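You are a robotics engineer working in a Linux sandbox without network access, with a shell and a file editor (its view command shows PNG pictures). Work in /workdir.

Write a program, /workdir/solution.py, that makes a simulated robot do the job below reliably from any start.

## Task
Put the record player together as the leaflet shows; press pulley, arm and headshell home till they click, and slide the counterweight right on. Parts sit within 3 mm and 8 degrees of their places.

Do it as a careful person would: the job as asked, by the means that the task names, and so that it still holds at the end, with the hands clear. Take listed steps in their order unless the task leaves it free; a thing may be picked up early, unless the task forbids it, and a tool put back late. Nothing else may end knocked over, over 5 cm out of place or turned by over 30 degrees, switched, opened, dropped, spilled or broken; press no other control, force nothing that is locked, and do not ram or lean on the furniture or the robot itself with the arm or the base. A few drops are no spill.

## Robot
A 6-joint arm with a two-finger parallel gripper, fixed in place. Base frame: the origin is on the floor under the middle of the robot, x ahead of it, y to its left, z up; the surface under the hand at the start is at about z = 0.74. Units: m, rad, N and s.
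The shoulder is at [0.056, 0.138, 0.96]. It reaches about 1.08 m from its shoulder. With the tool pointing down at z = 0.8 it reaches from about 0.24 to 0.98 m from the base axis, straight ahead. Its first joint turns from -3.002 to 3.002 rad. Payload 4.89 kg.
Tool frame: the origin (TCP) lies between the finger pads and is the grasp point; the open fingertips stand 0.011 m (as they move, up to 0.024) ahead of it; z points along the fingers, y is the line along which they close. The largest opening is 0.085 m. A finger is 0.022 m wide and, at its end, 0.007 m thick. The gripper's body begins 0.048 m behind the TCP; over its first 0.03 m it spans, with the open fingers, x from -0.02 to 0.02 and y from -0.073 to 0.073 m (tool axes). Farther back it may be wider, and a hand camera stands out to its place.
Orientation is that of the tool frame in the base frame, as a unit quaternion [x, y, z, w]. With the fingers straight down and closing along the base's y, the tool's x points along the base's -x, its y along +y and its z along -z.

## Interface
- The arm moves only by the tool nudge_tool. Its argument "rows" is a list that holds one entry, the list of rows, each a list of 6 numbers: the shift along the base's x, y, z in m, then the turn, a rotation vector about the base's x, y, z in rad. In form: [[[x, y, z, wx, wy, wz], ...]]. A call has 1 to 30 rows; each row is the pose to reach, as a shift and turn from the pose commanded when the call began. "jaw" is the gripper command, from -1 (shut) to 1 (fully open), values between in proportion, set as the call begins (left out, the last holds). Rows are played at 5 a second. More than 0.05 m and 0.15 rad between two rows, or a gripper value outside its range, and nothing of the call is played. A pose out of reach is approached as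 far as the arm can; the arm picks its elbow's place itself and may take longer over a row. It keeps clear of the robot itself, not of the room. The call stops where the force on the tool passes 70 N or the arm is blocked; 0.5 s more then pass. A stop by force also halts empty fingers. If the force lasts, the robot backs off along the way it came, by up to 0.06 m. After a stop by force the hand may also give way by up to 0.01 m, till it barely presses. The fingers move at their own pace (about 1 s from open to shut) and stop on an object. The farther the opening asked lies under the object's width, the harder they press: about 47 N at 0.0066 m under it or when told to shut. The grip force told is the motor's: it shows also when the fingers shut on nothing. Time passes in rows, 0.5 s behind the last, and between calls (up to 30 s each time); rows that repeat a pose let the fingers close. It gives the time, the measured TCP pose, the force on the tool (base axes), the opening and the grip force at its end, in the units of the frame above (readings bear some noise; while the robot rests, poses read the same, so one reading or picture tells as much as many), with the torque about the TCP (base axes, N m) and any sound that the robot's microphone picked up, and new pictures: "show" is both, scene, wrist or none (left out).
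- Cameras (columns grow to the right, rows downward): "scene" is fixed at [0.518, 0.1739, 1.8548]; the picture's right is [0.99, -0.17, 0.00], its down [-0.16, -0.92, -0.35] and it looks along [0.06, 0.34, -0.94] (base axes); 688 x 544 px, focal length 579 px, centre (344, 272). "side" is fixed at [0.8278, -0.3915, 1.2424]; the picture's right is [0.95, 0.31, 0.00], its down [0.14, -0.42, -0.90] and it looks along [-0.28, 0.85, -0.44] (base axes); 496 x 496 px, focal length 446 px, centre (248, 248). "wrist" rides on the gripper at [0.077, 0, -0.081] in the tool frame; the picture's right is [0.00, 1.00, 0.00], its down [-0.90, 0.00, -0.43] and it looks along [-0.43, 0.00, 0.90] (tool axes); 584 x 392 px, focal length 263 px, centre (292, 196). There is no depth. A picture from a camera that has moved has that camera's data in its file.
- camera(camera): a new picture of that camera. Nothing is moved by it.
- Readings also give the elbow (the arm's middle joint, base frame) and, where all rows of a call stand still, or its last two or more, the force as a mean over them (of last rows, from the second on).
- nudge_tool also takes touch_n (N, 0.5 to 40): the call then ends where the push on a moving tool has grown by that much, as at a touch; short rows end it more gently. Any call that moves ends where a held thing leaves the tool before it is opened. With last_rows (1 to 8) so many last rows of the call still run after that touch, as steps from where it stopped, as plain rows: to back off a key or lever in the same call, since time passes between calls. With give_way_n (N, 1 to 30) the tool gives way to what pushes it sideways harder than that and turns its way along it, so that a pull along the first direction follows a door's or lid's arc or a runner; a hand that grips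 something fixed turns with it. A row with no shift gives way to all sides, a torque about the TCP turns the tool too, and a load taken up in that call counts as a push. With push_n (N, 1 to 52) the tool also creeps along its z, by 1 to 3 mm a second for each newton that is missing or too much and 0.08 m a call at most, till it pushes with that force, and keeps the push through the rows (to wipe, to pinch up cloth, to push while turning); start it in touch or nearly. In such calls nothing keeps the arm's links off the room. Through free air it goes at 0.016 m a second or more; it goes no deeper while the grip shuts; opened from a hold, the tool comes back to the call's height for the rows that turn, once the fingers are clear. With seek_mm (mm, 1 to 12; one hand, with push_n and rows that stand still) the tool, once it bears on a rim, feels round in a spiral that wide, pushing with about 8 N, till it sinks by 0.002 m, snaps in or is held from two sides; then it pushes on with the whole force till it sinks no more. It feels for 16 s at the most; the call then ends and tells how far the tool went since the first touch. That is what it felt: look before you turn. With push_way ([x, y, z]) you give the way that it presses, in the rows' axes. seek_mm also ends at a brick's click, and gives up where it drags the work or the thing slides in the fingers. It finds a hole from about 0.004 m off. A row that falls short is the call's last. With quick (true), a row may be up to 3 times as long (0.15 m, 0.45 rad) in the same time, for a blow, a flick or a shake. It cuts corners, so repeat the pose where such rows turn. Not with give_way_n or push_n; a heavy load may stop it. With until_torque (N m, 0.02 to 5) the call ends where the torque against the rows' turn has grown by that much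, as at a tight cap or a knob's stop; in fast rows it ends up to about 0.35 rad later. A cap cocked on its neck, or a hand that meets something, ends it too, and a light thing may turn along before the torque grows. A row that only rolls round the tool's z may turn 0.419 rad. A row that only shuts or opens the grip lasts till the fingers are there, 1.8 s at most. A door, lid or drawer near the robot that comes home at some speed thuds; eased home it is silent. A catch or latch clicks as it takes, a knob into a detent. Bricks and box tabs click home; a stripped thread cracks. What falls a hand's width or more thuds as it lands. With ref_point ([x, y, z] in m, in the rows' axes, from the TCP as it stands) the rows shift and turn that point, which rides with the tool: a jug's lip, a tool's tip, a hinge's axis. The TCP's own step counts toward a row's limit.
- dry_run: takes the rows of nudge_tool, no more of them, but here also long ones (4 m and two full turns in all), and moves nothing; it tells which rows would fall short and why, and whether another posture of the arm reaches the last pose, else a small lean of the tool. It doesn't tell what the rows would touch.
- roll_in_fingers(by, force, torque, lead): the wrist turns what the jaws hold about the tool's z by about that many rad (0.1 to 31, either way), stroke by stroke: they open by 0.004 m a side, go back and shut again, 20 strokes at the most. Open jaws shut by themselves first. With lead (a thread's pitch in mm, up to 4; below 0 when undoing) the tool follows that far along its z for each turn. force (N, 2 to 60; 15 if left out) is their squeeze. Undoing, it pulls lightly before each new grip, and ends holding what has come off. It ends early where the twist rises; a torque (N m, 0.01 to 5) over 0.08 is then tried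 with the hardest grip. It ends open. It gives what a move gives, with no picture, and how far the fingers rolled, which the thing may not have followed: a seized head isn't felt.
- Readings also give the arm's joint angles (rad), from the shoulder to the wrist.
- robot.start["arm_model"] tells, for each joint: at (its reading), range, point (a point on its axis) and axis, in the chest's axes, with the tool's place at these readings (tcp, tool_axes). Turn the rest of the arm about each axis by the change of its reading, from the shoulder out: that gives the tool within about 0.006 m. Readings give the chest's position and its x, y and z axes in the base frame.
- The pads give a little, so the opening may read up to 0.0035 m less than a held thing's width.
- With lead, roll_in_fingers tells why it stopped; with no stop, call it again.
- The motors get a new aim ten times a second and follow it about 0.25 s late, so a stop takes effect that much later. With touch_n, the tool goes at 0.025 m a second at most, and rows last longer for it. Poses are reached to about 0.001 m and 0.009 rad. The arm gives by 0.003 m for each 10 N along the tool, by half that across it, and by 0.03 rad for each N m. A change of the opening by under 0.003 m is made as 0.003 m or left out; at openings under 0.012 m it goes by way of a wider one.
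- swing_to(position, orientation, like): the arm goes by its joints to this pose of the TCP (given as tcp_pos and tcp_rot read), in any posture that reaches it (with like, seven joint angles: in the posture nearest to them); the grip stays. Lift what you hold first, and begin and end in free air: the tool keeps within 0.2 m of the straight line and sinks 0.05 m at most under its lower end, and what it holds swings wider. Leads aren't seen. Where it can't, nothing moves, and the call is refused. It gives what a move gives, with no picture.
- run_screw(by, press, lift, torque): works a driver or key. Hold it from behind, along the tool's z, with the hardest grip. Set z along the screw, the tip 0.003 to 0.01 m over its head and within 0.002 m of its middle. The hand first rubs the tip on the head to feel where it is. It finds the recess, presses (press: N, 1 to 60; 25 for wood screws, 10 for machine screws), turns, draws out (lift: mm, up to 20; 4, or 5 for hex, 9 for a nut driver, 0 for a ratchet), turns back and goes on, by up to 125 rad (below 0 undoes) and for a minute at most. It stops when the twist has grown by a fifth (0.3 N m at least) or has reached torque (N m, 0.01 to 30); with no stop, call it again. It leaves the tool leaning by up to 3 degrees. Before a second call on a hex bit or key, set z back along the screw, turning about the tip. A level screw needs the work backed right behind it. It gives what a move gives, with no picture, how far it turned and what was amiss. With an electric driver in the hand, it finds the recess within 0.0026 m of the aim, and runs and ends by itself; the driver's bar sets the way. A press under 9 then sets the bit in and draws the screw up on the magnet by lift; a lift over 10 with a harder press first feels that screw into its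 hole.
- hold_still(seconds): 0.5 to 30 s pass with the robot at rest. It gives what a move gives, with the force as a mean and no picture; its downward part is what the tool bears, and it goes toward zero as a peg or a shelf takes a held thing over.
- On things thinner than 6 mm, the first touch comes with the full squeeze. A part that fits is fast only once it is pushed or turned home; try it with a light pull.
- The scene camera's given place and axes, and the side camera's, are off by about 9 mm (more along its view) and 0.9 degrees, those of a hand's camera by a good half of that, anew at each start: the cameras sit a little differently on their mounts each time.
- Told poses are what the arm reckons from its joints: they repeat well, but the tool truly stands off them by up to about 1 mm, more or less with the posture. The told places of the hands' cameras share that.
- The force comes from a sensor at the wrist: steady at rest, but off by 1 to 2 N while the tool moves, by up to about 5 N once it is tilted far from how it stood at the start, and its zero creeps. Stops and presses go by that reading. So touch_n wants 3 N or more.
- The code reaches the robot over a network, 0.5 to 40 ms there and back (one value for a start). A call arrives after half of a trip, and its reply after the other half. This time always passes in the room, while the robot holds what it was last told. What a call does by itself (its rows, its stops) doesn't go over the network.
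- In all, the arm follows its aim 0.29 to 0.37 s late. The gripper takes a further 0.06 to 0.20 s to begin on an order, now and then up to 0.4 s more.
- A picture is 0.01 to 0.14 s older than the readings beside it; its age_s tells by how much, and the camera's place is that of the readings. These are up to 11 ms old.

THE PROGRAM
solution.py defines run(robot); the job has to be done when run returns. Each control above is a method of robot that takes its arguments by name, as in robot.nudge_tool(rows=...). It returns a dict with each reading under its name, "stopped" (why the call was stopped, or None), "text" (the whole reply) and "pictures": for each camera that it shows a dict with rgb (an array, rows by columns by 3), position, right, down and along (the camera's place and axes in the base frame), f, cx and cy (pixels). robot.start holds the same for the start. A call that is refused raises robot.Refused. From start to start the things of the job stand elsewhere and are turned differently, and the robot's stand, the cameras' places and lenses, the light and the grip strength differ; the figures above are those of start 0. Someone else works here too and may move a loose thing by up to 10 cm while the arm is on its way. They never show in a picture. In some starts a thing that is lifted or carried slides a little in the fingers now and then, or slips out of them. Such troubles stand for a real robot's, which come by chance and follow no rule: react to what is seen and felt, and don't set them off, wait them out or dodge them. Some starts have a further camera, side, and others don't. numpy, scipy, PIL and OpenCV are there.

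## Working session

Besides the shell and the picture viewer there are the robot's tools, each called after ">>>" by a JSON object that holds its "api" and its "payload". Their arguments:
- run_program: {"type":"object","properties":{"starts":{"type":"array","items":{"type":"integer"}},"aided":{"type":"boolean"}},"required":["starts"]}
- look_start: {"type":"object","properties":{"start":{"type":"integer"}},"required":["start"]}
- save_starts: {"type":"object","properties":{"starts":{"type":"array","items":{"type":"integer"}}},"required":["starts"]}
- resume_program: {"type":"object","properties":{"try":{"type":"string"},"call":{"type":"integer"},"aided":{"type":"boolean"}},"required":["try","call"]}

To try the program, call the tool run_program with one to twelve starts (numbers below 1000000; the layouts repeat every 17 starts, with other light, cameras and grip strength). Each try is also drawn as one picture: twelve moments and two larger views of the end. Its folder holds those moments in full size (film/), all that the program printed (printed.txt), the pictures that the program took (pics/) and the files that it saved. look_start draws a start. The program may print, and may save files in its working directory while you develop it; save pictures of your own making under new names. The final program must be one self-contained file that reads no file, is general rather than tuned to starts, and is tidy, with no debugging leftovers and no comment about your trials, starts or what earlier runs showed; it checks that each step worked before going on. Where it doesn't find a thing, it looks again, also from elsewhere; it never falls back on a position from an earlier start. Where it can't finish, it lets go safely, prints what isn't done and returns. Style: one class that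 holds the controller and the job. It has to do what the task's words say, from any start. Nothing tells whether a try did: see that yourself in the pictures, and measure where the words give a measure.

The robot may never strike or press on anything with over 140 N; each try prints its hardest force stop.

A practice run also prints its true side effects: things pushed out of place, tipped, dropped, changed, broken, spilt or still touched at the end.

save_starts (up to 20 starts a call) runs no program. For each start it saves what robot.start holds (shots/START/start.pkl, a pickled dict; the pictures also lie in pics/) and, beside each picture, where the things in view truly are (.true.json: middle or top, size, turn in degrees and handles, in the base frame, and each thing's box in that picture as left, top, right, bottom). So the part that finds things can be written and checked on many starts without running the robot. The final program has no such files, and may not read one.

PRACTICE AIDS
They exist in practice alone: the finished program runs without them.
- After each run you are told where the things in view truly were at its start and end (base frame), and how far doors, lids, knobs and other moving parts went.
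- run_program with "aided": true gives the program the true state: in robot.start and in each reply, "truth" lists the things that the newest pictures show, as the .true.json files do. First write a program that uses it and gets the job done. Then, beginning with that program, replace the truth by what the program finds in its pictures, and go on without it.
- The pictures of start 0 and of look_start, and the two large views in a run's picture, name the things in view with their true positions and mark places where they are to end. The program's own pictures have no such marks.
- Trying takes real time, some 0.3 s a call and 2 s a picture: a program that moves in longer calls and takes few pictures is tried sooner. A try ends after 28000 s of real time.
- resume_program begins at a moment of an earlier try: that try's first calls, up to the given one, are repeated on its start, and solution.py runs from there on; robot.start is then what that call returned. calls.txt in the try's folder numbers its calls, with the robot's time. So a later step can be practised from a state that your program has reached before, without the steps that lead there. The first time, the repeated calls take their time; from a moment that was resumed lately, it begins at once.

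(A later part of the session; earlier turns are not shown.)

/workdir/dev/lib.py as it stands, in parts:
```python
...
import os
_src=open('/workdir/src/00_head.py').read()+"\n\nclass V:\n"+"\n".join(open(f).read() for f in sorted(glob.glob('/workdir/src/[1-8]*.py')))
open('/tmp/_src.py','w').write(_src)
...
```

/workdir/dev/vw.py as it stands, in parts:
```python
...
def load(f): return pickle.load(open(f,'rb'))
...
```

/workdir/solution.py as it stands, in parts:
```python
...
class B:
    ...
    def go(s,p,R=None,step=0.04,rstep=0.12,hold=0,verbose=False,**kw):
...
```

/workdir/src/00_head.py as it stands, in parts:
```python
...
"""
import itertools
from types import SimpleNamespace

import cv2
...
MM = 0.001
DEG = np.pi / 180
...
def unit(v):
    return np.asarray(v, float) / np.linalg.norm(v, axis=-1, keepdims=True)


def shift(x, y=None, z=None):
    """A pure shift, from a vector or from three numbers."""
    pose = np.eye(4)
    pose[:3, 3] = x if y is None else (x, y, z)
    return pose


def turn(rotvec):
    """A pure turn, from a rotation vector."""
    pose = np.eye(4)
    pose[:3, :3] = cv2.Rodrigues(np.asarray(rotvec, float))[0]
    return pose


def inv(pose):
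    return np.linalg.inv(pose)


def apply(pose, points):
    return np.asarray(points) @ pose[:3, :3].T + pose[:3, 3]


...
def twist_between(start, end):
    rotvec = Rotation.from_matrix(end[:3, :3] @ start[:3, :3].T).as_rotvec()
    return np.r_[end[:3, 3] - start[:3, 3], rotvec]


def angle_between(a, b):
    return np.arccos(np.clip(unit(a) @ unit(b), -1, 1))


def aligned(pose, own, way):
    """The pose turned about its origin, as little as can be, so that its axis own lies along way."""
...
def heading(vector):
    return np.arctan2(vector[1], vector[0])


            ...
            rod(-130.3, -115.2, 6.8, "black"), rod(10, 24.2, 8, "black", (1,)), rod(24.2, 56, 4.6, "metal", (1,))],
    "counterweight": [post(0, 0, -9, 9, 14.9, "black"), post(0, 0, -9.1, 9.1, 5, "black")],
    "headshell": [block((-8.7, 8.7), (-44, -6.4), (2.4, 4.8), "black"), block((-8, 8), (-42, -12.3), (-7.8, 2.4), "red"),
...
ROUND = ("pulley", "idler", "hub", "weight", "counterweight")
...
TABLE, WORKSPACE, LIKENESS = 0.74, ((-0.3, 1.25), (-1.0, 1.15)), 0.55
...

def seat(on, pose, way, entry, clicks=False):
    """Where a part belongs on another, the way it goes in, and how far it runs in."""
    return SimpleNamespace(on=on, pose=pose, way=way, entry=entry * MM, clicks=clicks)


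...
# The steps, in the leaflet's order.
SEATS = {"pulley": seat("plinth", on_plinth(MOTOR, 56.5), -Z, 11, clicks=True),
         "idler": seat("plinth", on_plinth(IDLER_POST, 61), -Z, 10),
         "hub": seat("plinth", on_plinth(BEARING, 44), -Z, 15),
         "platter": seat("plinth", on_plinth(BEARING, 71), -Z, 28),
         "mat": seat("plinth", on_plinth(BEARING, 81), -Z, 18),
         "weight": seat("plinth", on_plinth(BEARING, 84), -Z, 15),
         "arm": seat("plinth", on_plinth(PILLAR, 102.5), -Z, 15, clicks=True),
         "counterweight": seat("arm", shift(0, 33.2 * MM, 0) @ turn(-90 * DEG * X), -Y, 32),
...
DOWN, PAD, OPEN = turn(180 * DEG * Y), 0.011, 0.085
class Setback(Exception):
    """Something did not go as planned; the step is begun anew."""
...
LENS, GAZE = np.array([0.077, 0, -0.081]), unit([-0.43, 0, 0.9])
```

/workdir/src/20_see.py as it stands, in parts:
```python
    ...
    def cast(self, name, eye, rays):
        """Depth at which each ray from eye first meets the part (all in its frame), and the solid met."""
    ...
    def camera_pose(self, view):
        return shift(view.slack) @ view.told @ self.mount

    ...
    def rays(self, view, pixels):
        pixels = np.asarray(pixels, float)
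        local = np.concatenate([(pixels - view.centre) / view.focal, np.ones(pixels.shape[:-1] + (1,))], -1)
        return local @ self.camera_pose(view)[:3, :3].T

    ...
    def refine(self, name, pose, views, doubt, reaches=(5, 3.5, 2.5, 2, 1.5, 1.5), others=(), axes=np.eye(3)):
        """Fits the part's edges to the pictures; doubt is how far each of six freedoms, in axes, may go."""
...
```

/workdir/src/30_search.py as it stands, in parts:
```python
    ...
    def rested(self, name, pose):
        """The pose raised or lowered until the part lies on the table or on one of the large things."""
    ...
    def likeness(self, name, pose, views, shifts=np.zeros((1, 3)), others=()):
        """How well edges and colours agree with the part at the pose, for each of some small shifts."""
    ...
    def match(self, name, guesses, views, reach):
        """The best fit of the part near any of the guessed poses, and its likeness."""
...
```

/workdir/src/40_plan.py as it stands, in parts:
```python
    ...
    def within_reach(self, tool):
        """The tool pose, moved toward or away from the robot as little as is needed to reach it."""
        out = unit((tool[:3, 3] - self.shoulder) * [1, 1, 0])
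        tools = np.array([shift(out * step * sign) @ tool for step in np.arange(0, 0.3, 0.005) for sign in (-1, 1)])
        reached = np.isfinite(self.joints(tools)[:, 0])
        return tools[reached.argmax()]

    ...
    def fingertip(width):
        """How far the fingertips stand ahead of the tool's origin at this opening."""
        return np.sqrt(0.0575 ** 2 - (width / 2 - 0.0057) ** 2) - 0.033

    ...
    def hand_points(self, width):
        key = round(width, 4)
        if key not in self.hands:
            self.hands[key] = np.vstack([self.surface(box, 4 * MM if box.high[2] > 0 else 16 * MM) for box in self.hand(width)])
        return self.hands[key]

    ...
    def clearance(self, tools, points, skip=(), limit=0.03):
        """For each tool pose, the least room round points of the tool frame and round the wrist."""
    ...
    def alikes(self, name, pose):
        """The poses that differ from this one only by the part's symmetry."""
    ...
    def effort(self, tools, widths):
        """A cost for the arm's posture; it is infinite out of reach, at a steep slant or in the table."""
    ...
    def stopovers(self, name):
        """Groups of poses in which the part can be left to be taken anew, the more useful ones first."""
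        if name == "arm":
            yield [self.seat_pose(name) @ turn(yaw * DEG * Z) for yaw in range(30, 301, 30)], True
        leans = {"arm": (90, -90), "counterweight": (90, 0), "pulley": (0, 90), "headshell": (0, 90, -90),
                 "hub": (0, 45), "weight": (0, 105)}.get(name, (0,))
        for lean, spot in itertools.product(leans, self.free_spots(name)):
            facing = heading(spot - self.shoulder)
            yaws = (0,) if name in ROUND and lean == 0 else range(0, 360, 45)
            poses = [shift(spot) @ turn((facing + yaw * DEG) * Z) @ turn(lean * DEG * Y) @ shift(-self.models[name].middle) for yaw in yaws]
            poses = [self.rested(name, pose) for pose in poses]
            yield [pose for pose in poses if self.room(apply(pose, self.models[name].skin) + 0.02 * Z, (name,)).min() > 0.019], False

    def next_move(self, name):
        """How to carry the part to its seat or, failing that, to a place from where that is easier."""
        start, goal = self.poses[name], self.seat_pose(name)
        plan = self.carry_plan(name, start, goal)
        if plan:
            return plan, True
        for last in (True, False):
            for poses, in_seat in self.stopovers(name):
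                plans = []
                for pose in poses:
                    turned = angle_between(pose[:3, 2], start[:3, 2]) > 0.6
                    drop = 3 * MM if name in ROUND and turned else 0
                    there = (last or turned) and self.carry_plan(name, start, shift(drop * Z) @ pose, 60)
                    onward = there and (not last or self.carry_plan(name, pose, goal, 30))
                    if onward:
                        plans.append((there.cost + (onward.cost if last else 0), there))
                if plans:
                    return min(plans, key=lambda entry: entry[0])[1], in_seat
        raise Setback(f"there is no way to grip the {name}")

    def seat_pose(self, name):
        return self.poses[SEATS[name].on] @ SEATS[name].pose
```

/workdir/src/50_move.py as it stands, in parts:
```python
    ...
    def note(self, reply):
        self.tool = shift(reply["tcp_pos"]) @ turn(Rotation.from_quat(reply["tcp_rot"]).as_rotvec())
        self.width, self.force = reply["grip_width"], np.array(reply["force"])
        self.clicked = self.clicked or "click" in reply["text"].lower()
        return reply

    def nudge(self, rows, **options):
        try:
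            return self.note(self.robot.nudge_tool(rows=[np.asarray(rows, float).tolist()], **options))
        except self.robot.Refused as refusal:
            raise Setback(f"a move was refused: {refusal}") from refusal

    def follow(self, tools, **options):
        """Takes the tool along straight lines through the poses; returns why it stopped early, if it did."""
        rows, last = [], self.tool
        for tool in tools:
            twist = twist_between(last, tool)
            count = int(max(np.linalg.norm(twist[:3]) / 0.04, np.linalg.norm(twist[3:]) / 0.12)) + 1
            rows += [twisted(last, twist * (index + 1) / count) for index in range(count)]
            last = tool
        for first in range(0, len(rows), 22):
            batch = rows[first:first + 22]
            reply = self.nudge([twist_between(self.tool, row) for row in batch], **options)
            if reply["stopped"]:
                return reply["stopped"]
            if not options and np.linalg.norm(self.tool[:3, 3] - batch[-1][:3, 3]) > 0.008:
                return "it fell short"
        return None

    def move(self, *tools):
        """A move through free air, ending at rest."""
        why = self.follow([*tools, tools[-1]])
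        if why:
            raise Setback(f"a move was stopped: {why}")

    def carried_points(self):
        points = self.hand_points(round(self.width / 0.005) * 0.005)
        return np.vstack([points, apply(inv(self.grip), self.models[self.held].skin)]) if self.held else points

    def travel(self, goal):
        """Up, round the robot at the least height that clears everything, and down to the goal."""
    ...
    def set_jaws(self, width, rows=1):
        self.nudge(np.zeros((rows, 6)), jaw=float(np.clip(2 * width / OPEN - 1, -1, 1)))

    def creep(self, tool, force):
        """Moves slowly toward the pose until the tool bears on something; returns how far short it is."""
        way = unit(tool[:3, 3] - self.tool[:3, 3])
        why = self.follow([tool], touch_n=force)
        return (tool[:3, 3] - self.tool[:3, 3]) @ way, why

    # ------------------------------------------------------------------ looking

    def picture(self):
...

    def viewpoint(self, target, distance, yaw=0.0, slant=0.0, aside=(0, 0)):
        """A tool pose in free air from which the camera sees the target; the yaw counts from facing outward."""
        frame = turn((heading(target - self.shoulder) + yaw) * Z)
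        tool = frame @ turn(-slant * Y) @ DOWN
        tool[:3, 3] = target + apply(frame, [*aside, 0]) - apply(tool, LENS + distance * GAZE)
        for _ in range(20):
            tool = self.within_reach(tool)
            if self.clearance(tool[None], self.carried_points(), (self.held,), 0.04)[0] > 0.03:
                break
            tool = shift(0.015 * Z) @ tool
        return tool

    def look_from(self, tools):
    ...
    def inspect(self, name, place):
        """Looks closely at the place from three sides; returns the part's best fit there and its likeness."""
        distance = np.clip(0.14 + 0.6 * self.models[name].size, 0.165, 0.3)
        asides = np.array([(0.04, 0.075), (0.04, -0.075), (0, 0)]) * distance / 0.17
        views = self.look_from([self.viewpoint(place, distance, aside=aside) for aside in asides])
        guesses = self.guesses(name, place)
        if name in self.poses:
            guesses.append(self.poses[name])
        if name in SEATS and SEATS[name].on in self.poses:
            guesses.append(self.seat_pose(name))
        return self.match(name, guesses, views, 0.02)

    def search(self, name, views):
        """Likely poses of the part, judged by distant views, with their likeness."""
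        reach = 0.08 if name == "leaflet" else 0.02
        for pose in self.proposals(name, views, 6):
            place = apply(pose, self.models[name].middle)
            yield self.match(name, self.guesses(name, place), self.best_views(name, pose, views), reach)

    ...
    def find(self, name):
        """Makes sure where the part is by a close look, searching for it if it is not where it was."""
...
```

```bash
cd /workdir && python3 - <<'E'
s=open('src/00_head.py').read()
s=s.replace('''def seat(on, pose, way, entry, clicks=False):
    """Where a part belongs on another, the way it goes in, and how far it runs in."""
    return SimpleNamespace(on=on, pose=pose, way=way, entry=entry * MM, clicks=clicks)''','''def seat(on, pose, way, entry, short=0, clicks=False):
    """Where a part belongs on another, the way in, its length, and how far short of the end it may be let go."""
    return SimpleNamespace(on=on, pose=pose, way=way, entry=entry * MM, short=short * MM, clicks=clicks)''')
s=s.replace("-Z, 11, clicks=True","-Z, 11, short=5.5, clicks=True").replace("81), -Z, 18)","81), -Z, 18, short=3)").replace("-Z, 15, clicks=True","-Z, 15, short=3, clicks=True")
open('src/00_head.py','w').write(s)
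s=open('src/40_plan.py').read()
s=s.replace("start, goal = self.poses[name], self.seat_pose(name)","start, goal = self.poses[name], shift(-SEATS[name].short * self.way_in(name)) @ self.seat_pose(name)")
s=s.replace("yield [self.seat_pose(name) @ turn(yaw * DEG * Z) for yaw","yield [shift(SEATS[name].short * Z) @ self.seat_pose(name) @ turn(yaw * DEG * Z) for yaw")
s+='''
    def way_in(self, name):
        return self.poses[SEATS[name].on][:3, :3] @ SEATS[name].way
'''
open('src/40_plan.py','w').write(s)
s=open('src/50_move.py').read()
s=s.replace("def follow(self, tools, **options):","def follow(self, tools, step=0.04, **options):").replace("np.linalg.norm(twist[:3]) / 0.04,","np.linalg.norm(twist[:3]) / step,")
s=s.replace('''        way = unit(tool[:3, 3] - self.tool[:3, 3])
        why = self.follow([tool], touch_n=force)
        return (tool[:3, 3] - self.tool[:3, 3]) @ way, why
''','''        way = unit(tool[:3, 3] - self.tool[:3, 3])
        self.follow([tool], step, touch_n=force)
        return (tool[:3, 3] - self.tool[:3, 3]) @ way
''').replace("def creep(self, tool, force):","def creep(self, tool, force, step=2 * MM):")
s=s.replace('''        return self.match(name, guesses, views, 0.02)
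''','''        return self.settled(name, *self.match(name, guesses, views, 0.02), views)
''')
s=s.replace('''    def viewpoint(self, target, distance, yaw=0.0, slant=0.0, aside=(0, 0)):
        """A tool pose in free air from which the camera sees the target; the yaw counts from facing outward."""
        frame = turn((heading(target - self.shoulder) + yaw) * Z)
        tool = frame @ turn(-slant * Y) @ DOWN
        tool[:3, 3] = target + apply(frame, [*aside, 0]) - apply(tool, LENS + distance * GAZE)
        for _ in range(20):
            tool = self.within_reach(tool)
            if self.clearance(tool[None], self.carried_points(), (self.held,), 0.04)[0] > 0.03:
                break
            tool = shift(0.015 * Z) @ tool
        return tool
''','''    def in_free_air(self, tool, room):
        """The tool pose, raised until there is this much room round the hand and what it holds."""
        for _ in range(30):
            tool = self.within_reach(tool)
            if self.clearance(tool[None], self.carried_points(), (self.held,), 0.04)[0] > room:
                break
            tool = shift(0.01 * Z) @ tool
        return tool

    def viewpoint(self, target, distance, yaw=0.0, slant=0.0, aside=(0, 0)):
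        """A tool pose from which the camera sees the target; the yaw counts from facing outward."""
        frame = turn((heading(target - self.shoulder) + yaw) * Z)
        tool = frame @ turn(-slant * Y) @ DOWN
        tool[:3, 3] = target + apply(frame, [*aside, 0]) - apply(tool, LENS + distance * GAZE)
        return self.in_free_air(tool, 0.03)

    def look_as_held(self, tool, target):
        """Two pictures of the target with the hand turned as in the pose, so that the arm's small errors cancel."""
        level = shift(target - tool[:3, 3]) @ tool
        return self.look_from([self.in_free_air(level @ shift(-0.03, aside, -0.075), 0.016) for aside in (0.03, -0.03)])
''')
open('src/50_move.py','w').write(s)
s=open('src/30_search.py').read()
s+='''
    def settled(self, name, pose, likeness, views):
        """The fit made level and laid on its support, if the pictures allow that."""
        model = self.models[name]
        centred, up = pose @ shift(model.middle), pose[2, :3]
        own = np.eye(3)[abs(up).argmax()] * np.sign(up[abs(up).argmax()])
        if name in ROUND and abs(up[2]) < 0.7:
            own = unit(up * [1, 1, 0])
        if angle_between(up, own) > 3 * DEG + 4 * MM / model.size or (name == "arm" and not own[2]):
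            return pose, likeness
        level = aligned(centred, own, Z) @ shift(-model.middle)
        lying = self.rested(name, level)
        rests = abs(lying[2, 3] - level[2, 3]) < 2 * MM
        level = self.refine(name, lying if rests else level, views, [0.002, 0.002, 5e-5 if rests else 0.002, 1e-4, 1e-4, 0.1], (2, 1.5, 1.5))
        level_likeness = self.likeness(name, level, views)[0]
        return (level, level_likeness) if level_likeness > likeness - 0.05 else (pose, likeness)
'''
open('src/30_search.py','w').write(s)
E
cat > src/60_job.py <<'E'
    # ------------------------------------------------------------------ handling

    def pick(self, name, plan):
        """Takes the part by the planned grip, after a last look, and lifts it clear."""
        self.set_jaws(plan.opening)
        grasp = plan.take @ plan.grip
        views = self.look_as_held(grasp, apply(grasp, self.fingertip(plan.width) * Z))
        pose = self.refine(name, plan.take, views, [0.002, 0.002, 0.0005, 0.002, 0.002, 0.03])
        if self.likeness(name, pose, views)[0] < LIKENESS - 0.1 or np.linalg.norm(twist_between(plan.take, pose)[:3]) > 4 * MM:
            raise Setback(f"the {name} is not where it was")
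        self.poses[name], grasp = pose, pose @ plan.grip
        above = self.in_free_air(grasp @ shift(0, 0, -0.035), 0.004)
        self.travel(above)
        if self.creep(grasp, 7, 3 * MM) > 2.5 * MM:
            self.move(above)
            raise Setback(f"the fingers met something on their way to the {name}")
        grip = inv(pose) @ self.tool
        self.set_jaws(0, rows=2)
        if not -4.5 * MM < self.width - plan.width < 2.5 * MM:
            self.set_jaws(plan.opening)
            self.move(above)
            raise Setback(f"the fingers did not close on the {name} as they should")
        self.held, self.grip = name, grip @ shift(0, (inv(grip) @ plan.grip)[1, 3], 0)
        self.move(self.within_reach(shift(0.025 * Z) @ self.tool))

    def see_in_hand(self, views):
        """Measures how the held part sits in the fingers."""
        views = [SimpleNamespace(**{**vars(view), "told": inv(view.tool) @ view.told}) for view in views]
        pose = self.refine(self.held, inv(self.grip), views, [0.001, 0.0005, 0.0003, 0.003, 0.01, 0.003], (3, 2, 1.5, 1.5))
        self.grip = inv(pose)
        return self.likeness(self.held, pose, views)[0]

    def see_base(self, name, views):
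        """Measures anew where the plinth or the arm stands, with the held part in the way."""
        was, held = self.poses[name], inv(self.grip)
        doubt = [0.002, 0.002, 0.001, 0.0005, 0.0005, 0.01] if name == "plinth" else [0.002, 0.002, 0.002, 0.01, 0.002, 0.02]
        for view in views:
            view.free &= ~self.silhouette(self.held, view.tool @ held, view)
        self.place_base(name, self.refine(name, was, views, doubt, (4, 3, 2, 1.5, 1.5), axes=was[:3, :3]))
        return self.likeness(name, self.poses[name], views)[0]

    def silhouette(self, name, pose, view):
        height, width = view.free.shape
        pixels = np.mgrid[1:height:3, 1:width:3][::-1].transpose(1, 2, 0)
        eye = apply(inv(pose), self.camera_pose(view)[:3, 3])
        met = self.cast(name, eye, self.rays(view, pixels).reshape(-1, 3) @ pose[:3, :3])[1].reshape(pixels.shape[:2]) >= 0
        return cv2.resize(cv2.dilate(np.uint8(met), np.ones((3, 3))), (width, height), interpolation=cv2.INTER_NEAREST) > 0

    def place_base(self, name, pose):
        """Notes a new pose of the plinth or the arm, and of the parts that ride on it."""
        change = pose @ inv(self.poses[name])
        for other in self.done:
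            if name in ("plinth", SEATS[other].on) and other in self.poses:
                self.poses[other] = change @ self.poses[other]
        self.poses[name] = pose

    def let_go(self, opening):
        """Opens the fingers and draws them back."""
        self.poses[self.held] = self.tool @ inv(self.grip)
        self.set_jaws(opening)
        self.held = None
        self.move(self.within_reach(self.tool @ shift(0, 0, -0.045)))

    def put_down(self, name, plan):
        """Leaves the held part on the table."""
        self.travel(self.in_free_air(shift(0.015 * Z) @ plan.leave @ self.grip, 0.008))
        self.see_in_hand([self.picture()])
        self.creep(shift(-4 * MM * Z) @ plan.leave @ self.grip, 4, 1.5 * MM)
        self.let_go(plan.release)

    def put_in(self, name, plan):
        """Brings the held part to its seat, feels it in and lets go."""
        spec = SEATS[name]
        relative = inv(self.poses[spec.on]) @ shift(spec.short * self.way_in(name)) @ plan.leave
        end = self.poses[spec.on] @ relative @ self.grip
        views = self.look_as_held(end, end[:3, 3] - spec.entry * self.way_in(name) * (spec.on == "plinth"))
        self.see_in_hand(views)
        self.see_base(spec.on, views)
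        way, end = self.way_in(name), self.poses[spec.on] @ relative @ self.grip
        start = shift(-(spec.entry + 5 * MM) * way) @ end
        self.travel(start)
        self.move(start)
        short = self.creep(shift(2 * MM * way) @ end, 6, 1.5 * MM) - 2 * MM
        if short > spec.short + 2 * MM:
            self.nudge(np.zeros((3, 6)), push_n=14, seek_mm=4, push_way=way.tolist())
            short = (end[:3, 3] - self.tool[:3, 3]) @ way
        if spec.clicks and spec.on == "arm":
            self.clicked = False
            self.nudge(np.zeros((10, 6)), push_n=25, push_way=way.tolist())
        self.let_go(plan.release)

    def press(self, name):
        """Presses the part home with the shut fingertips."""
        pose = self.poses[name]
        top = apply(pose, self.models[name].skin[:, 2].max() * Z)
        self.set_jaws(0)
        tools = np.array([shift(top) @ turn(yaw * DEG * Z) @ DOWN @ shift(0, 0, -self.fingertip(0)) for yaw in range(0, 360, 15)])
        room = self.clearance(tools, self.hand_points(0), (name,))
        tool = tools[np.argmin(self.effort(tools, 0) - 20 * room)]
        self.travel(shift(0.012 * Z) @ tool)
        self.clicked = False
        self.creep(shift(-8 * MM * Z) @ tool, 5)
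        for force in (20, 35, 52):
            self.nudge(np.zeros((8, 6)), push_n=force)
            if self.clicked:
                break
        self.move(shift(0.03 * Z) @ tool)

    def misfit(self, name):
        """How far the part is from its seat: along the way in, across it, and in angle."""
        pose, goal, way = self.poses[name], self.seat_pose(name), self.way_in(name)
        offset = goal[:3, 3] - pose[:3, 3]
        if name in ROUND:
            angle = angle_between(pose[:3, 2], goal[:3, 2])
            angle = min(angle, np.pi - angle) if name == "counterweight" else angle
        else:
            angle = min(np.linalg.norm(twist_between(pose, alike)[3:]) for alike in self.alikes(name, goal))
        return offset @ way, np.linalg.norm(np.cross(offset, way)), angle

    def install(self, name):
        """One go at a step: looks at the part and does what is due; returns whether it is home."""
        self.find(name)
        along, across, angle = self.misfit(name)
        if across < 2.5 * MM and angle < 6 * DEG and along < SEATS[name].entry - 2 * MM:
            if SEATS[name].clicks and SEATS[name].on == "plinth" and not self.clicked:
                self.press(name)
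                self.clicked = True
                return False
            return True
        plan, in_seat = self.next_move(name)
        self.pick(name, plan)
        self.clicked = False
        (self.put_in if in_seat else self.put_down)(name, plan)
        return False

    def assemble(self):
        self.take_stock()
        for name in SEATS:
            self.clicked = False
            for _ in range(5):
                try:
                    if self.install(name):
                        self.done.append(name)
                        break
                except Setback as setback:
                    print(f"Beginning the {name} anew: {setback}.")
                    if self.held:
                        return
            else:
                return
E
cat > dev/tail.py <<'E'


# ---- dev instrumentation
import pickle, time, os, sys, json
np.set_printoptions(precision=1, suppress=True, linewidth=170)
TN={'plinth':'walnut plinth','tray':'parts board','pulley':'motor pulley','idler':'idler wheel','hub':'spindle hub','platter':'spoked platter','mat':'cork mat','weight':'spindle weight','arm':'pickup arm','counterweight':'counterweight','headshell':'headshell','leaflet':'record player leaflet'}
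class Wrap:
    def __init__(s,r): s.r=r; s.n=0; s.start=r.start; s.Refused=r.Refused; s.truth={}; s.log=open('log.txt','w'); s.t=0
    def __getattr__(s,k):
        f=getattr(s.r,k)
        def g(**a):
            s.n+=1; d=f(**a); s.t=d.get('time') or s.t
            for x in d.get('truth') or []: s.truth[x['name']]=x
            if k!='camera':
                extra=[l for l in d['text'].split('\n') if not l.startswith(('time','tcp_','force:','moment','grip_w','finger_f','joint','elbow','chest','truth'))]
                o={q:w for q,w in a.items() if q not in('rows',)}
                if o or extra: s.log.write('  #%d t%.0f %s n%d p%s F%s w%.1f %s\n'%(s.n,s.t,o,len(a.get('rows',[[]])[0]),np.array(d['tcp_pos'])*1e3,np.array(d['force']),d['grip_width']*1e3,' | '.join(extra)[:330])); s.log.flush()
            return d
        return g
def tw(a,b): return twist_between(a,b)*[1e3,1e3,1e3,57.3,57.3,57.3]
KEEP=('mount','calibrated','grey','table','bare','poses','done','held','grip','clicked')
class Dev(Assembler):
    def L(s,*a): s.robot.log.write('#%d t%.0f '%(s.robot.n,s.robot.t)+' '.join(str(x) for x in a)+'\n'); s.robot.log.flush()
    def save(s,tag,views,items):
        pickle.dump(dict(views=[{k:(np.uint8(w) if k=='image' else w) for k,w in vars(v).items() if k not in('paints','edges')} for v in views],items=items,mount=s.mount,grey=s.grey,poses=dict(s.poses),table=s.table,truth=dict(s.robot.truth),grip=s.grip),open('d_%03d_%s.pk'%(s.robot.n,tag),'wb'))
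    def terr(s,n,P):
        t=s.robot.truth.get(TN[n])
        return '' if t is None else 'truth d%s tilt %s'%((apply(P,s.models[n].middle)-t['centre'])*1e3,t['tilt'])
    def look_from(s,tools):
        s.views=super().look_from(tools); return s.views
    def survey(s,lap):
        r=super().survey(lap); s.L('survey',lap); s.save('survey',r,[]); return r
    def spot(s,n,views):
        r=super().spot(n,views)
        if r is None: s.L('spot none',n)
        return r
    def take_stock(s):
        if RESUME: vars(s).update(pickle.load(open(RESUME,'rb'))); return
        super().take_stock(); s.L('stock',tw(np.eye(4),s.mount),s.table,list(s.poses))
    def inspect(s,n,place):
        P,l=super().inspect(n,place); s.L('inspect',n,'%.2f'%l,apply(P,s.models[n].middle)*1e3,'up',P[2,:3].round(2).tolist(),s.terr(n,P)); s.save('insp_'+n,s.views,[(n,P)]); return P,l
    def misfit(s,n):
        r=super().misfit(n)
        if r[1]<.02: s.L('misfit',n,np.array(r)*[1e3,1e3,57.3])
        return r
    def next_move(s,n):
        t0=time.time(); p,i=super().next_move(n)
        s.L('plan',n,'cost %.1f slants %d %d w%.0f o%.0f r%.0f seat %d %.0fs'%(p.cost,*[np.arccos(np.clip(-(x@p.grip)[2,2],-1,1))/DEG for x in(p.take,p.leave)],p.width*1e3,p.opening*1e3,p.release*1e3,i,time.time()-t0)); return p,i
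    def pick(s,n,p):
        try: super().pick(n,p)
        finally: s.L('pick',n,tw(p.take,s.poses[n]),'l %.2f'%s.likeness(n,s.poses[n],s.views)[0],'w %.1f'%(s.width*1e3)); s.save('pick_'+n,s.views,[(n,s.poses[n])])
    def see_in_hand(s,views):
        g=s.grip; l=super().see_in_hand(views); s.L('inhand','%.2f'%l,tw(inv(g),inv(s.grip))); s.save('hand_'+s.held,views[-1:],[(s.held,views[-1].tool@inv(s.grip))]); return l
    def see_base(s,n,views):
        P=s.poses[n]; l=super().see_base(n,views); s.L('base',n,'%.2f'%l,tw(P,s.poses[n])); s.save('base_'+n,views,[(n,s.poses[n])]); return l
    def creep(s,*a,**k):
        r=super().creep(*a,**k); s.L('creep short %.1f'%(r*1e3)); return r
    def install(s,n):
        if RESUME and n in s.done: s.done.remove(n); return True
        pickle.dump({k:getattr(s,k) for k in KEEP},open('state_%03d_%s.pk'%(s.robot.n,n),'wb'))
        try: return super().install(n)
        except Setback as e: s.L('SETBACK',e); raise
def run(robot):
    t0=time.time(); d=Dev(Wrap(robot))
    try: d.assemble()
    finally: d.L('END',d.done,'real %.0f'%(time.time()-t0))
E
cat > build.py <<'E'
import glob,sys
s=open('/workdir/src/00_head.py').read().rstrip()+"\n\n\nclass Assembler:\n"+"\n\n".join(open(f).read().rstrip() for f in sorted(glob.glob('/workdir/src/[1-8]*.py')))+"\n"
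if len(sys.argv)>1:
    s+=open('/workdir/dev/tail.py').read()+"\nRESUME=%r\n"%(sys.argv[2] if len(sys.argv)>2 else None)
else: s+='\n\ndef run(robot):\n    Assembler(robot).assemble()\n'
open('/workdir/solution.py','w').write(s); compile(s,'solution.py','exec')
E
python3 build.py dev && echo built
```

```text
built
```

>>> {"api": "run_program", "payload": {"starts": [18], "aided": true}}

```text
start 18: the program ran to its end; ended at 254 s after 121 calls; force stops 0; side effects: none; picture: runs/008_start18/film.png
truly, at the start (base frame, m): walnut plinth middle [0.519, 0.048, 0.793], turned 13.0 degrees; spoked platter middle [0.614, 0.357, 0.775], turned -85.0 degrees; cork mat middle [0.829, 0.376, 0.771], turned -85.0 degrees; spindle hub middle [0.837, -0.375, 0.767], turned -88.0 degrees; idler wheel middle [0.588, -0.193, 0.763], turned -93.0 degrees; spindle weight middle [0.768, -0.178, 0.767], turned -138.0 degrees; counterweight middle [0.739, -0.276, 0.766], turned -93.0 degrees; motor pulley middle [0.457, -0.253, 0.747], turned -155.0 degrees; pickup arm middle [0.673, -0.348, 0.771], turned -93.0 degrees; headshell middle [0.582, -0.275, 0.759], turned -93.0 degrees; parts board middle [0.639, -0.271, 0.762], turned -93.0 degrees
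truly, at the end (base frame, m): walnut plinth middle [0.519, 0.048, 0.793], turned 13.0 degrees; spoked platter middle [0.614, 0.357, 0.775], turned -85.0 degrees; cork mat middle [0.829, 0.376, 0.771], turned -85.0 degrees; spindle hub middle [0.837, -0.375, 0.767], turned -88.0 degrees; idler wheel middle [0.588, -0.193, 0.763], turned -93.0 degrees; spindle weight middle [0.768, -0.178, 0.767], turned -138.0 degrees; counterweight middle [0.739, -0.276, 0.766], turned -93.0 degrees; motor pulley middle [0.422, 0.075, 0.805], turned -126.0 degrees; pickup arm middle [0.673, -0.348, 0.771], turned -93.0 degrees; headshell middle [0.582, -0.275, 0.759], turned -93.0 degrees; parts board middle [0.639, -0.271, 0.762], turned -93.0 degrees; peg stand middle [0.722, 0.366, 0.76], turned -85.0 degrees
Beginning the pulley anew: a move was stopped: it fell short.
Beginning the pulley anew: a move was stopped: it fell short.
Beginning the pulley anew: a move was stopped: it fell short.
Beginning the pulley anew: a move was stopped: it fell short.
```

```bash
cd /workdir/runs/008_start18 && cut -c1-420 log.txt | head -70
```

```text
  #2 t7 {} n7 p[ 181.   485.7 1150.4] F[ 0.   1.3 -0.1] w85.1 mean force: [-0.45, 1.17, 0.08]
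  #10 t20 {} n13 p[ 367.6 -393.6 1149.6] F[0.1 0.4 0.4] w85.1 mean force: [-0.47, -0.08, 0.28]
  #18 t34 {} n14 p[ 786.7  222.4 1109.7] F[-0.2 -0.4 -0.1] w85.1 mean force: [-0.23, 0.27, -0.24]
  #20 t37 {} n14 p[ 642.5  488.9 1109.9] F[-0.1 -0.5  0.4] w85.1 mean force: [-0.36, 0.2, 0.37]
  #22 t40 {} n14 p[ 404.6  677.1 1110.4] F[0.2 0.1 0.5] w85.1 mean force: [0.04, 0.19, 0.31]
#25 t44 survey 0
  #38 t84 {} n19 p[560.6  78.  917.7] F[-1.1  0.3 -0.3] w85.1 mean force: [-1.0, 0.14, -0.06]
#39 t84 stock [  2.    4.2 -12.2  -0.4   0.3  -0.6] 0.7400004800173481 ['plinth', 'leaflet', 'tray', 'platter', 'mat', 'weight', 'hub', 'idler', 'arm', 'counterweight', 'headshell', 'pulley']
  #40 t115 {'jaw': 1.0} n1 p[560.6  78.  917.7] F[-1.1  0.2 -0.3] w85.1 mean force: [-1.06, 0.22, -0.31]
  #44 t126 {} n10 p[ 455.1 -338.   817.9] F[-0.2  1.   0. ] w85.1 mean force: [-0.52, 0.5, 0.05]
#47 t128 inspect pulley 0.92 [ 457.4 -252.7  746.7] up [0.0, 0.0, 1.0] truth d[ 0.4  0.3 -0.3] tilt 0
#47 t128 plan pulley cost 0.6 slants 0 0 w14 o30 r30 seat 1 1s
  #48 t130 {'jaw': -0.2941176470588236} n1 p[ 460.9 -255.   817.6] F[-0.3 -0.8 -0.2] w30.4 mean force: [-0.29, -0.61, -0.05]
  #54 t140 {'touch_n': 7} n12 p[ 456.7 -252.9  765.5] F[-0.8  0.4  0.6] w30.4 
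#54 t140 creep short -1.0
  #55 t141 {'jaw': -1.0} n2 p[ 456.7 -252.9  765.6] F[-0.7  0.3  0.5] w14.1 mean force: [-0.8, 0.3, 0.49]
#56 t142 pick pulley [-0.3 -0.1  0.2 -0.  -0.  -0. ] l 0.92 w 14.1
  #57 t147 {} n18 p[458.4  94.7 907.5] F[-0.1 -0.6  0. ] w14.1 mean force: [-0.13, -0.07, -0.23]
  #59 t149 {} n7 p[442.2  38.  907.9] F[-0.4  0.5  0. ] w14.1 mean force: [-0.56, 0.14, -0.13]
#60 t149 inhand 0.48 [-0.1  0.   0.1  0.  -0.1 -0. ]
#60 t149 base plinth 0.79 [ 0.1 -0.2 -0.2  0.  -0.  -0.1]
  #63 t155 {'touch_n': 6} n13 p[421.8  75.3 824.9] F[-0.6  0.1  1.1] w14.1 stopped in row 12: the force on the tool changed by as much as was asked; the commanded pose now lies on the row's line, as far along as the tool got
#63 t155 creep short 5.0
  #64 t156 {'jaw': -0.2941176470588236} n1 p[421.7  75.3 824.9] F[-0.9  0.  -0.2] w29.4 mean force: [-0.69, -0.01, 0.03]
  #66 t159 {'jaw': 1.0} n1 p[421.8  75.6 870. ] F[-1.1  0.   0.1] w85.1 mean force: [-0.86, -0.26, 0.09]
  #67 t162 {} n11 p[450.9 155.1 873.5] F[ 0.   0.  -0.3] w85.1 mean force: [0.0, 0.31, -0.27]
  #69 t165 {} n10 p[481.   12.9 874.5] F[-0.3  0.3 -0.1] w85.1 mean force: [-0.54, -0.2, -0.16]
#72 t167 inspect pulley 0.88 [421.5  75.4 806.1] up [-0.0, 0.0, 1.0] truth d[-0.5  0.4  0.1] tilt 0
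#72 t167 misfit pulley [3.  0.2 0.1]
  #73 t169 {'jaw': -1.0} n1 p[427.6  76.3 874.3] F[ 0.  -0.3 -0.1] w0.0 mean force: [0.03, -0.21, -0.1]
  #75 t174 {'touch_n': 5} n10 p[420.9  75.1 837.2] F[-0.2  0.1  1.2] w0.0 stopped in row 8: the force on the tool changed by as much as was asked; the commanded pose now lies on the row's line, as far along as the tool got
#75 t174 creep short 8.2
  #76 t176 {'push_n': 20} n8 p[421.2  75.1 836.8] F[-4.   0.9 20.1] w0.0 mean force: [-3.71, 0.72, 18.43]
  #77 t178 {'push_n': 35} n8 p[420.8  74.9 835.5] F[-7.1  1.1 35.3] w0.0 mean force: [-7.08, 1.14, 32.84] | heard: snap
  #78 t180 {'push_n': 52} n8 p[420.8  74.9 835.4] F[-10.7   1.8  52.3] w0.0 mean force: [-10.42, 1.8, 50.64]
#79 t181 SETBACK a move was stopped: it fell short
  #80 t183 {'jaw': 1.0} n1 p[421.2  76.3 849.4] F[-0.2  0.2 -0.3] w84.8 mean force: [-0.05, 0.32, -0.16]
  #81 t186 {} n11 p[451.1 155.8 874.4] F[-0.6  0.6 -0.1] w84.8 mean force: [-0.34, 0.58, -0.13]
  #85 t191 {} n8 p[427.3  76.8 873.7] F[-0.6  0.7 -0.2] w84.8 mean force: [-0.52, 0.59, -0.17]
#86 t191 inspect pulley 0.91 [421.5  75.1 805.1] up [0.0, -0.0, 1.0] truth d[-0.5  0.1  0.1] tilt 0
#86 t191 misfit pulley [2.  0.1 0.1]
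  #87 t193 {'jaw': -1.0} n1 p[427.3  76.7 873.7] F[-0.4  0.6 -0.1] w0.0 mean force: [-0.46, 0.46, -0.18]
  #89 t198 {'touch_n': 5} n11 p[421.1  75.3 835.8] F[-0.5  0.2  0.9] w0.0 stopped in row 8: the force on the tool changed by as much as was asked; the commanded pose now lies on the row's line, as far along as the tool got
#89 t198 creep short 7.8
  #90 t200 {'push_n': 20} n8 p[421.1  75.3 835.4] F[-4.5  0.6 18.1] w0.0 mean force: [-4.52, 0.71, 17.81]
  #91 t202 {'push_n': 35} n8 p[421.4  75.3 835.3] F[-8.2  1.6 34.7] w0.0 mean force: [-8.12, 1.45, 33.52]
  #92 t205 {'push_n': 52} n8 p[421.5  75.2 835.2] F[-13.4   4.4  52.6] w0.0 mean force: [-12.7, 3.61, 50.53]
#93 t206 SETBACK a move was stopped: it fell short
  #94 t208 {'jaw': 1.0} n1 p[421.6  75.3 848.7] F[ 0.1 -0.2 -0.7] w85.1 mean force: [-0.09, -0.07, -0.56]
  #95 t210 {} n11 p[450.5 155.1 872.7] F[-0.5  0.1  0.4] w85.1 mean force: [-0.49, 0.12, 0.11]
  #97 t213 {} n10 p[479.9  12.7 873.5] F[-0.5  1.1  0.1] w85.1 mean force: [-0.54, 0.35, 0.02]
#100 t215 inspect pulley 0.89 [421.7  75.2 804.7] up [0.0, -0.0, 1.0] truth d[-0.3  0.2 -0.3] tilt 0
#100 t215 misfit pulley [1.5 0.1 0.1]
  #101 t217 {'jaw': -1.0} n1 p[427.4  76.6 872.3] F[-0.7 -0.4  0.3] w0.0 mean force: [-0.6, -0.26, 0.19]
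  #103 t222 {'touch_n': 5} n11 p[421.6  74.9 836. ] F[-0.5  0.4  0.7] w0.0 stopped in row 8: the force on the tool changed by as much as was asked; the commanded pose now lies on the row's line, as far along as the tool got
#103 t222 creep short 8.5
  #104 t224 {'push_n': 20} n8 p[421.6  74.9 835.6] F[-4.9  1.1 20.6] w0.0 mean force: [-4.72, 1.21, 19.06]
  #105 t226 {'push_n': 35} n8 p[421.6  75.  835.4] F[-8.1  1.6 34.6] w0.0 mean force: [-7.83, 1.72, 33.3]
  #106 t229 {'push_n': 52} n8 p[421.6  75.  835.3] F[-11.8   2.2  51.8] w0.0 mean force: [-11.38, 2.28, 50.59]
#107 t230 SETBACK a move was stopped: it fell short
  #108 t232 {'jaw': 1.0} n1 p[421.5  75.7 847.6] F[-0.6 -0.2 -0.3] w85.1 mean force: [-0.54, -0.14, -0.37]
  #109 t234 {} n11 p[450.7 155.7 872.7] F[-0.8 -0.3 -0.1] w84.8 mean force: [-0.5, -0.05, -0.02]
  #113 t239 {} n8 p[427.8  76.  872.9] F[-0.8  0.1  0.3] w84.8 mean force: [-0.98, 0.27, 0.2]
#114 t239 inspect pulley 0.90 [421.6  75.1 805.1] up [0.0, -0.0, 1.0] truth d[-0.4  0.1  0.1] tilt 0
#114 t239 misfit pulley [1.9 0.1 0.1]
  #115 t242 {'jaw': -1.0} n1 p[427.8  76.  872.9] F[-0.8  0.2  0.4] w0.0 mean force: [-0.8, 0.0, 0.37]
  #117 t246 {'touch_n': 5} n10 p[421.7  75.7 836.1] F[-1.1  0.3  1. ] w0.0 stopped in row 8: the force on the tool changed by as much as was asked; the commanded pose now lies on the row's line, as far along as the tool got
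#117 t246 creep short 8.2
  #118 t249 {'push_n': 20} n8 p[421.7  75.7 835.7] F[-5.1  1.2 20. ] w0.0 mean force: [-4.97, 1.12, 18.31]
  #119 t251 {'push_n': 35} n8 p[421.8  75.4 835.5] F[-8.9  1.8 34.9] w0.0 mean force: [-8.37, 1.63, 33.64]
```

```bash
cd /workdir && python3 - <<'E'
s=open('src/50_move.py').read()
s=s.replace('''self.clicked or "click" in reply["text"].lower()''','''self.clicked or bool(re.search("heard:.*(snap|click)", reply["text"]))''')
s=s.replace('''    # ------------------------------------------------------------------ looking''','''    def push(self, way, force, rows=8, **options):
        self.nudge(np.zeros((rows, 6)), push_n=force, push_way=way.tolist(), **options)

    def ease_off(self, way):
        """Takes the strain out of the arm after a push."""
        for _ in range(3):
            if -self.force @ way < 4:
                break
            self.nudge([np.r_[way * (self.force @ way) * 0.28 * MM, 0, 0, 0]] * 2)

    # ------------------------------------------------------------------ looking''')
open('src/50_move.py','w').write(s)
s=open('src/00_head.py').read()
s=s.replace("import itertools\n","import itertools\nimport re\n").replace("MOTOR, 56.5), -Z, 11, short=5.5","MOTOR, 58), -Z, 9.5, short=4.5")
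s=s.replace("BEARING, 44)","BEARING, 47)").replace("BEARING, 71)","BEARING, 73.5)").replace("BEARING, 81)","BEARING, 83.5)").replace("BEARING, 84)","BEARING, 86.5)")
open('src/00_head.py','w').write(s)
s=open('src/60_job.py').read()
s=s.replace('''            self.nudge(np.zeros((3, 6)), push_n=14, seek_mm=4, push_way=way.tolist())
''','''            self.push(way, 14, 3, seek_mm=4)
''').replace('''            self.nudge(np.zeros((10, 6)), push_n=25, push_way=way.tolist())
''','''            for force in (10, 17, 25):
                self.push(way, force)
                if self.clicked:
                    break
        self.ease_off(way)
''').replace('''            self.nudge(np.zeros((8, 6)), push_n=force)
            if self.clicked:
                break
''','''            self.push(-Z, force)
            if self.clicked:
                break
        self.ease_off(-Z)
''').replace("shift(2 * MM * way) @ end, 6, 1.5 * MM) - 2 * MM","shift(4 * MM * way) @ end, 6, 1.5 * MM) - 4 * MM").replace("spec.short + 2 * MM","spec.short + 3 * MM")
open('src/60_job.py','w').write(s)
s=open('dev/tail.py').read()
s=s.replace("'chest','truth'))","'chest','truth','mean '))").replace("if q not in('rows',)}","if q not in('rows','push_way')}").replace("if o or extra:","extra=[e.replace('the force on the tool changed by as much as was asked; the commanded pose now lies on the row\\'s line, as far along as the tool got','touch') for e in extra]\n                if o.get('jaw',0)>-1 and 'jaw' in o or 'touch_n' in o and len(extra)<2 and all(e.endswith('touch') for e in extra): o={}; extra=[e for e in extra if not e.endswith('touch')]\n                if o or extra:")
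s=s.replace("s.L('creep short %.1f'%(r*1e3))","s.L('creep short %.1f'%(r*1e3),s.force)")
open('dev/tail.py','w').write(s)
E
python3 build.py dev
```

```text
(no output)
```

>>> {"api": "run_program", "payload": {"starts": [18], "aided": true}}

```text
start 18: the program ran to its end; ended at 725 s after 395 calls; force stops 0; side effects: none; picture: runs/009_start18/film.png
truly, at the start (base frame, m): walnut plinth middle [0.519, 0.048, 0.793], turned 13.0 degrees; spoked platter middle [0.614, 0.357, 0.775], turned -85.0 degrees; cork mat middle [0.829, 0.376, 0.771], turned -85.0 degrees; spindle hub middle [0.837, -0.375, 0.767], turned -88.0 degrees; idler wheel middle [0.588, -0.193, 0.763], turned -93.0 degrees; spindle weight middle [0.768, -0.178, 0.767], turned -138.0 degrees; counterweight middle [0.739, -0.276, 0.766], turned -93.0 degrees; motor pulley middle [0.457, -0.253, 0.747], turned -155.0 degrees; pickup arm middle [0.673, -0.348, 0.771], turned -93.0 degrees; headshell middle [0.582, -0.275, 0.759], turned -93.0 degrees; parts board middle [0.639, -0.271, 0.762], turned -93.0 degrees
truly, at the end (base frame, m): walnut plinth middle [0.52, 0.053, 0.793], turned 15.0 degrees; spoked platter middle [0.481, 0.043, 0.819], turned -165.0 degrees; cork mat middle [0.48, 0.043, 0.825], turned -165.0 degrees; spindle hub middle [0.481, 0.043, 0.813], turned -88.0 degrees; idler wheel middle [0.445, 0.063, 0.806], turned -98.0 degrees; spindle weight middle [0.481, 0.043, 0.844], turned -121.0 degrees; counterweight middle [0.601, 0.166, 0.844], turned 15.0 degrees; motor pulley middle [0.421, 0.077, 0.805], turned -125.0 degrees; pickup arm middle [0.619, 0.098, 0.834], turned 15.0 degrees; headshell middle [0.654, -0.007, 0.841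], turned 15.0 degrees; parts board middle [0.639, -0.271, 0.762], turned -93.0 degrees; record player leaflet middle [0.945, -0.125, 0.873], turned -92.0 degrees; peg stand middle [0.72, 0.365, 0.76], turned -85.0 degrees
Beginning the headshell anew: there is no way to grip the headshell.
Beginning the headshell anew: there is no way to grip the headshell.
Beginning the headshell anew: there is no way to grip the headshell.
Beginning the headshell anew: there is no way to grip the headshell.
```

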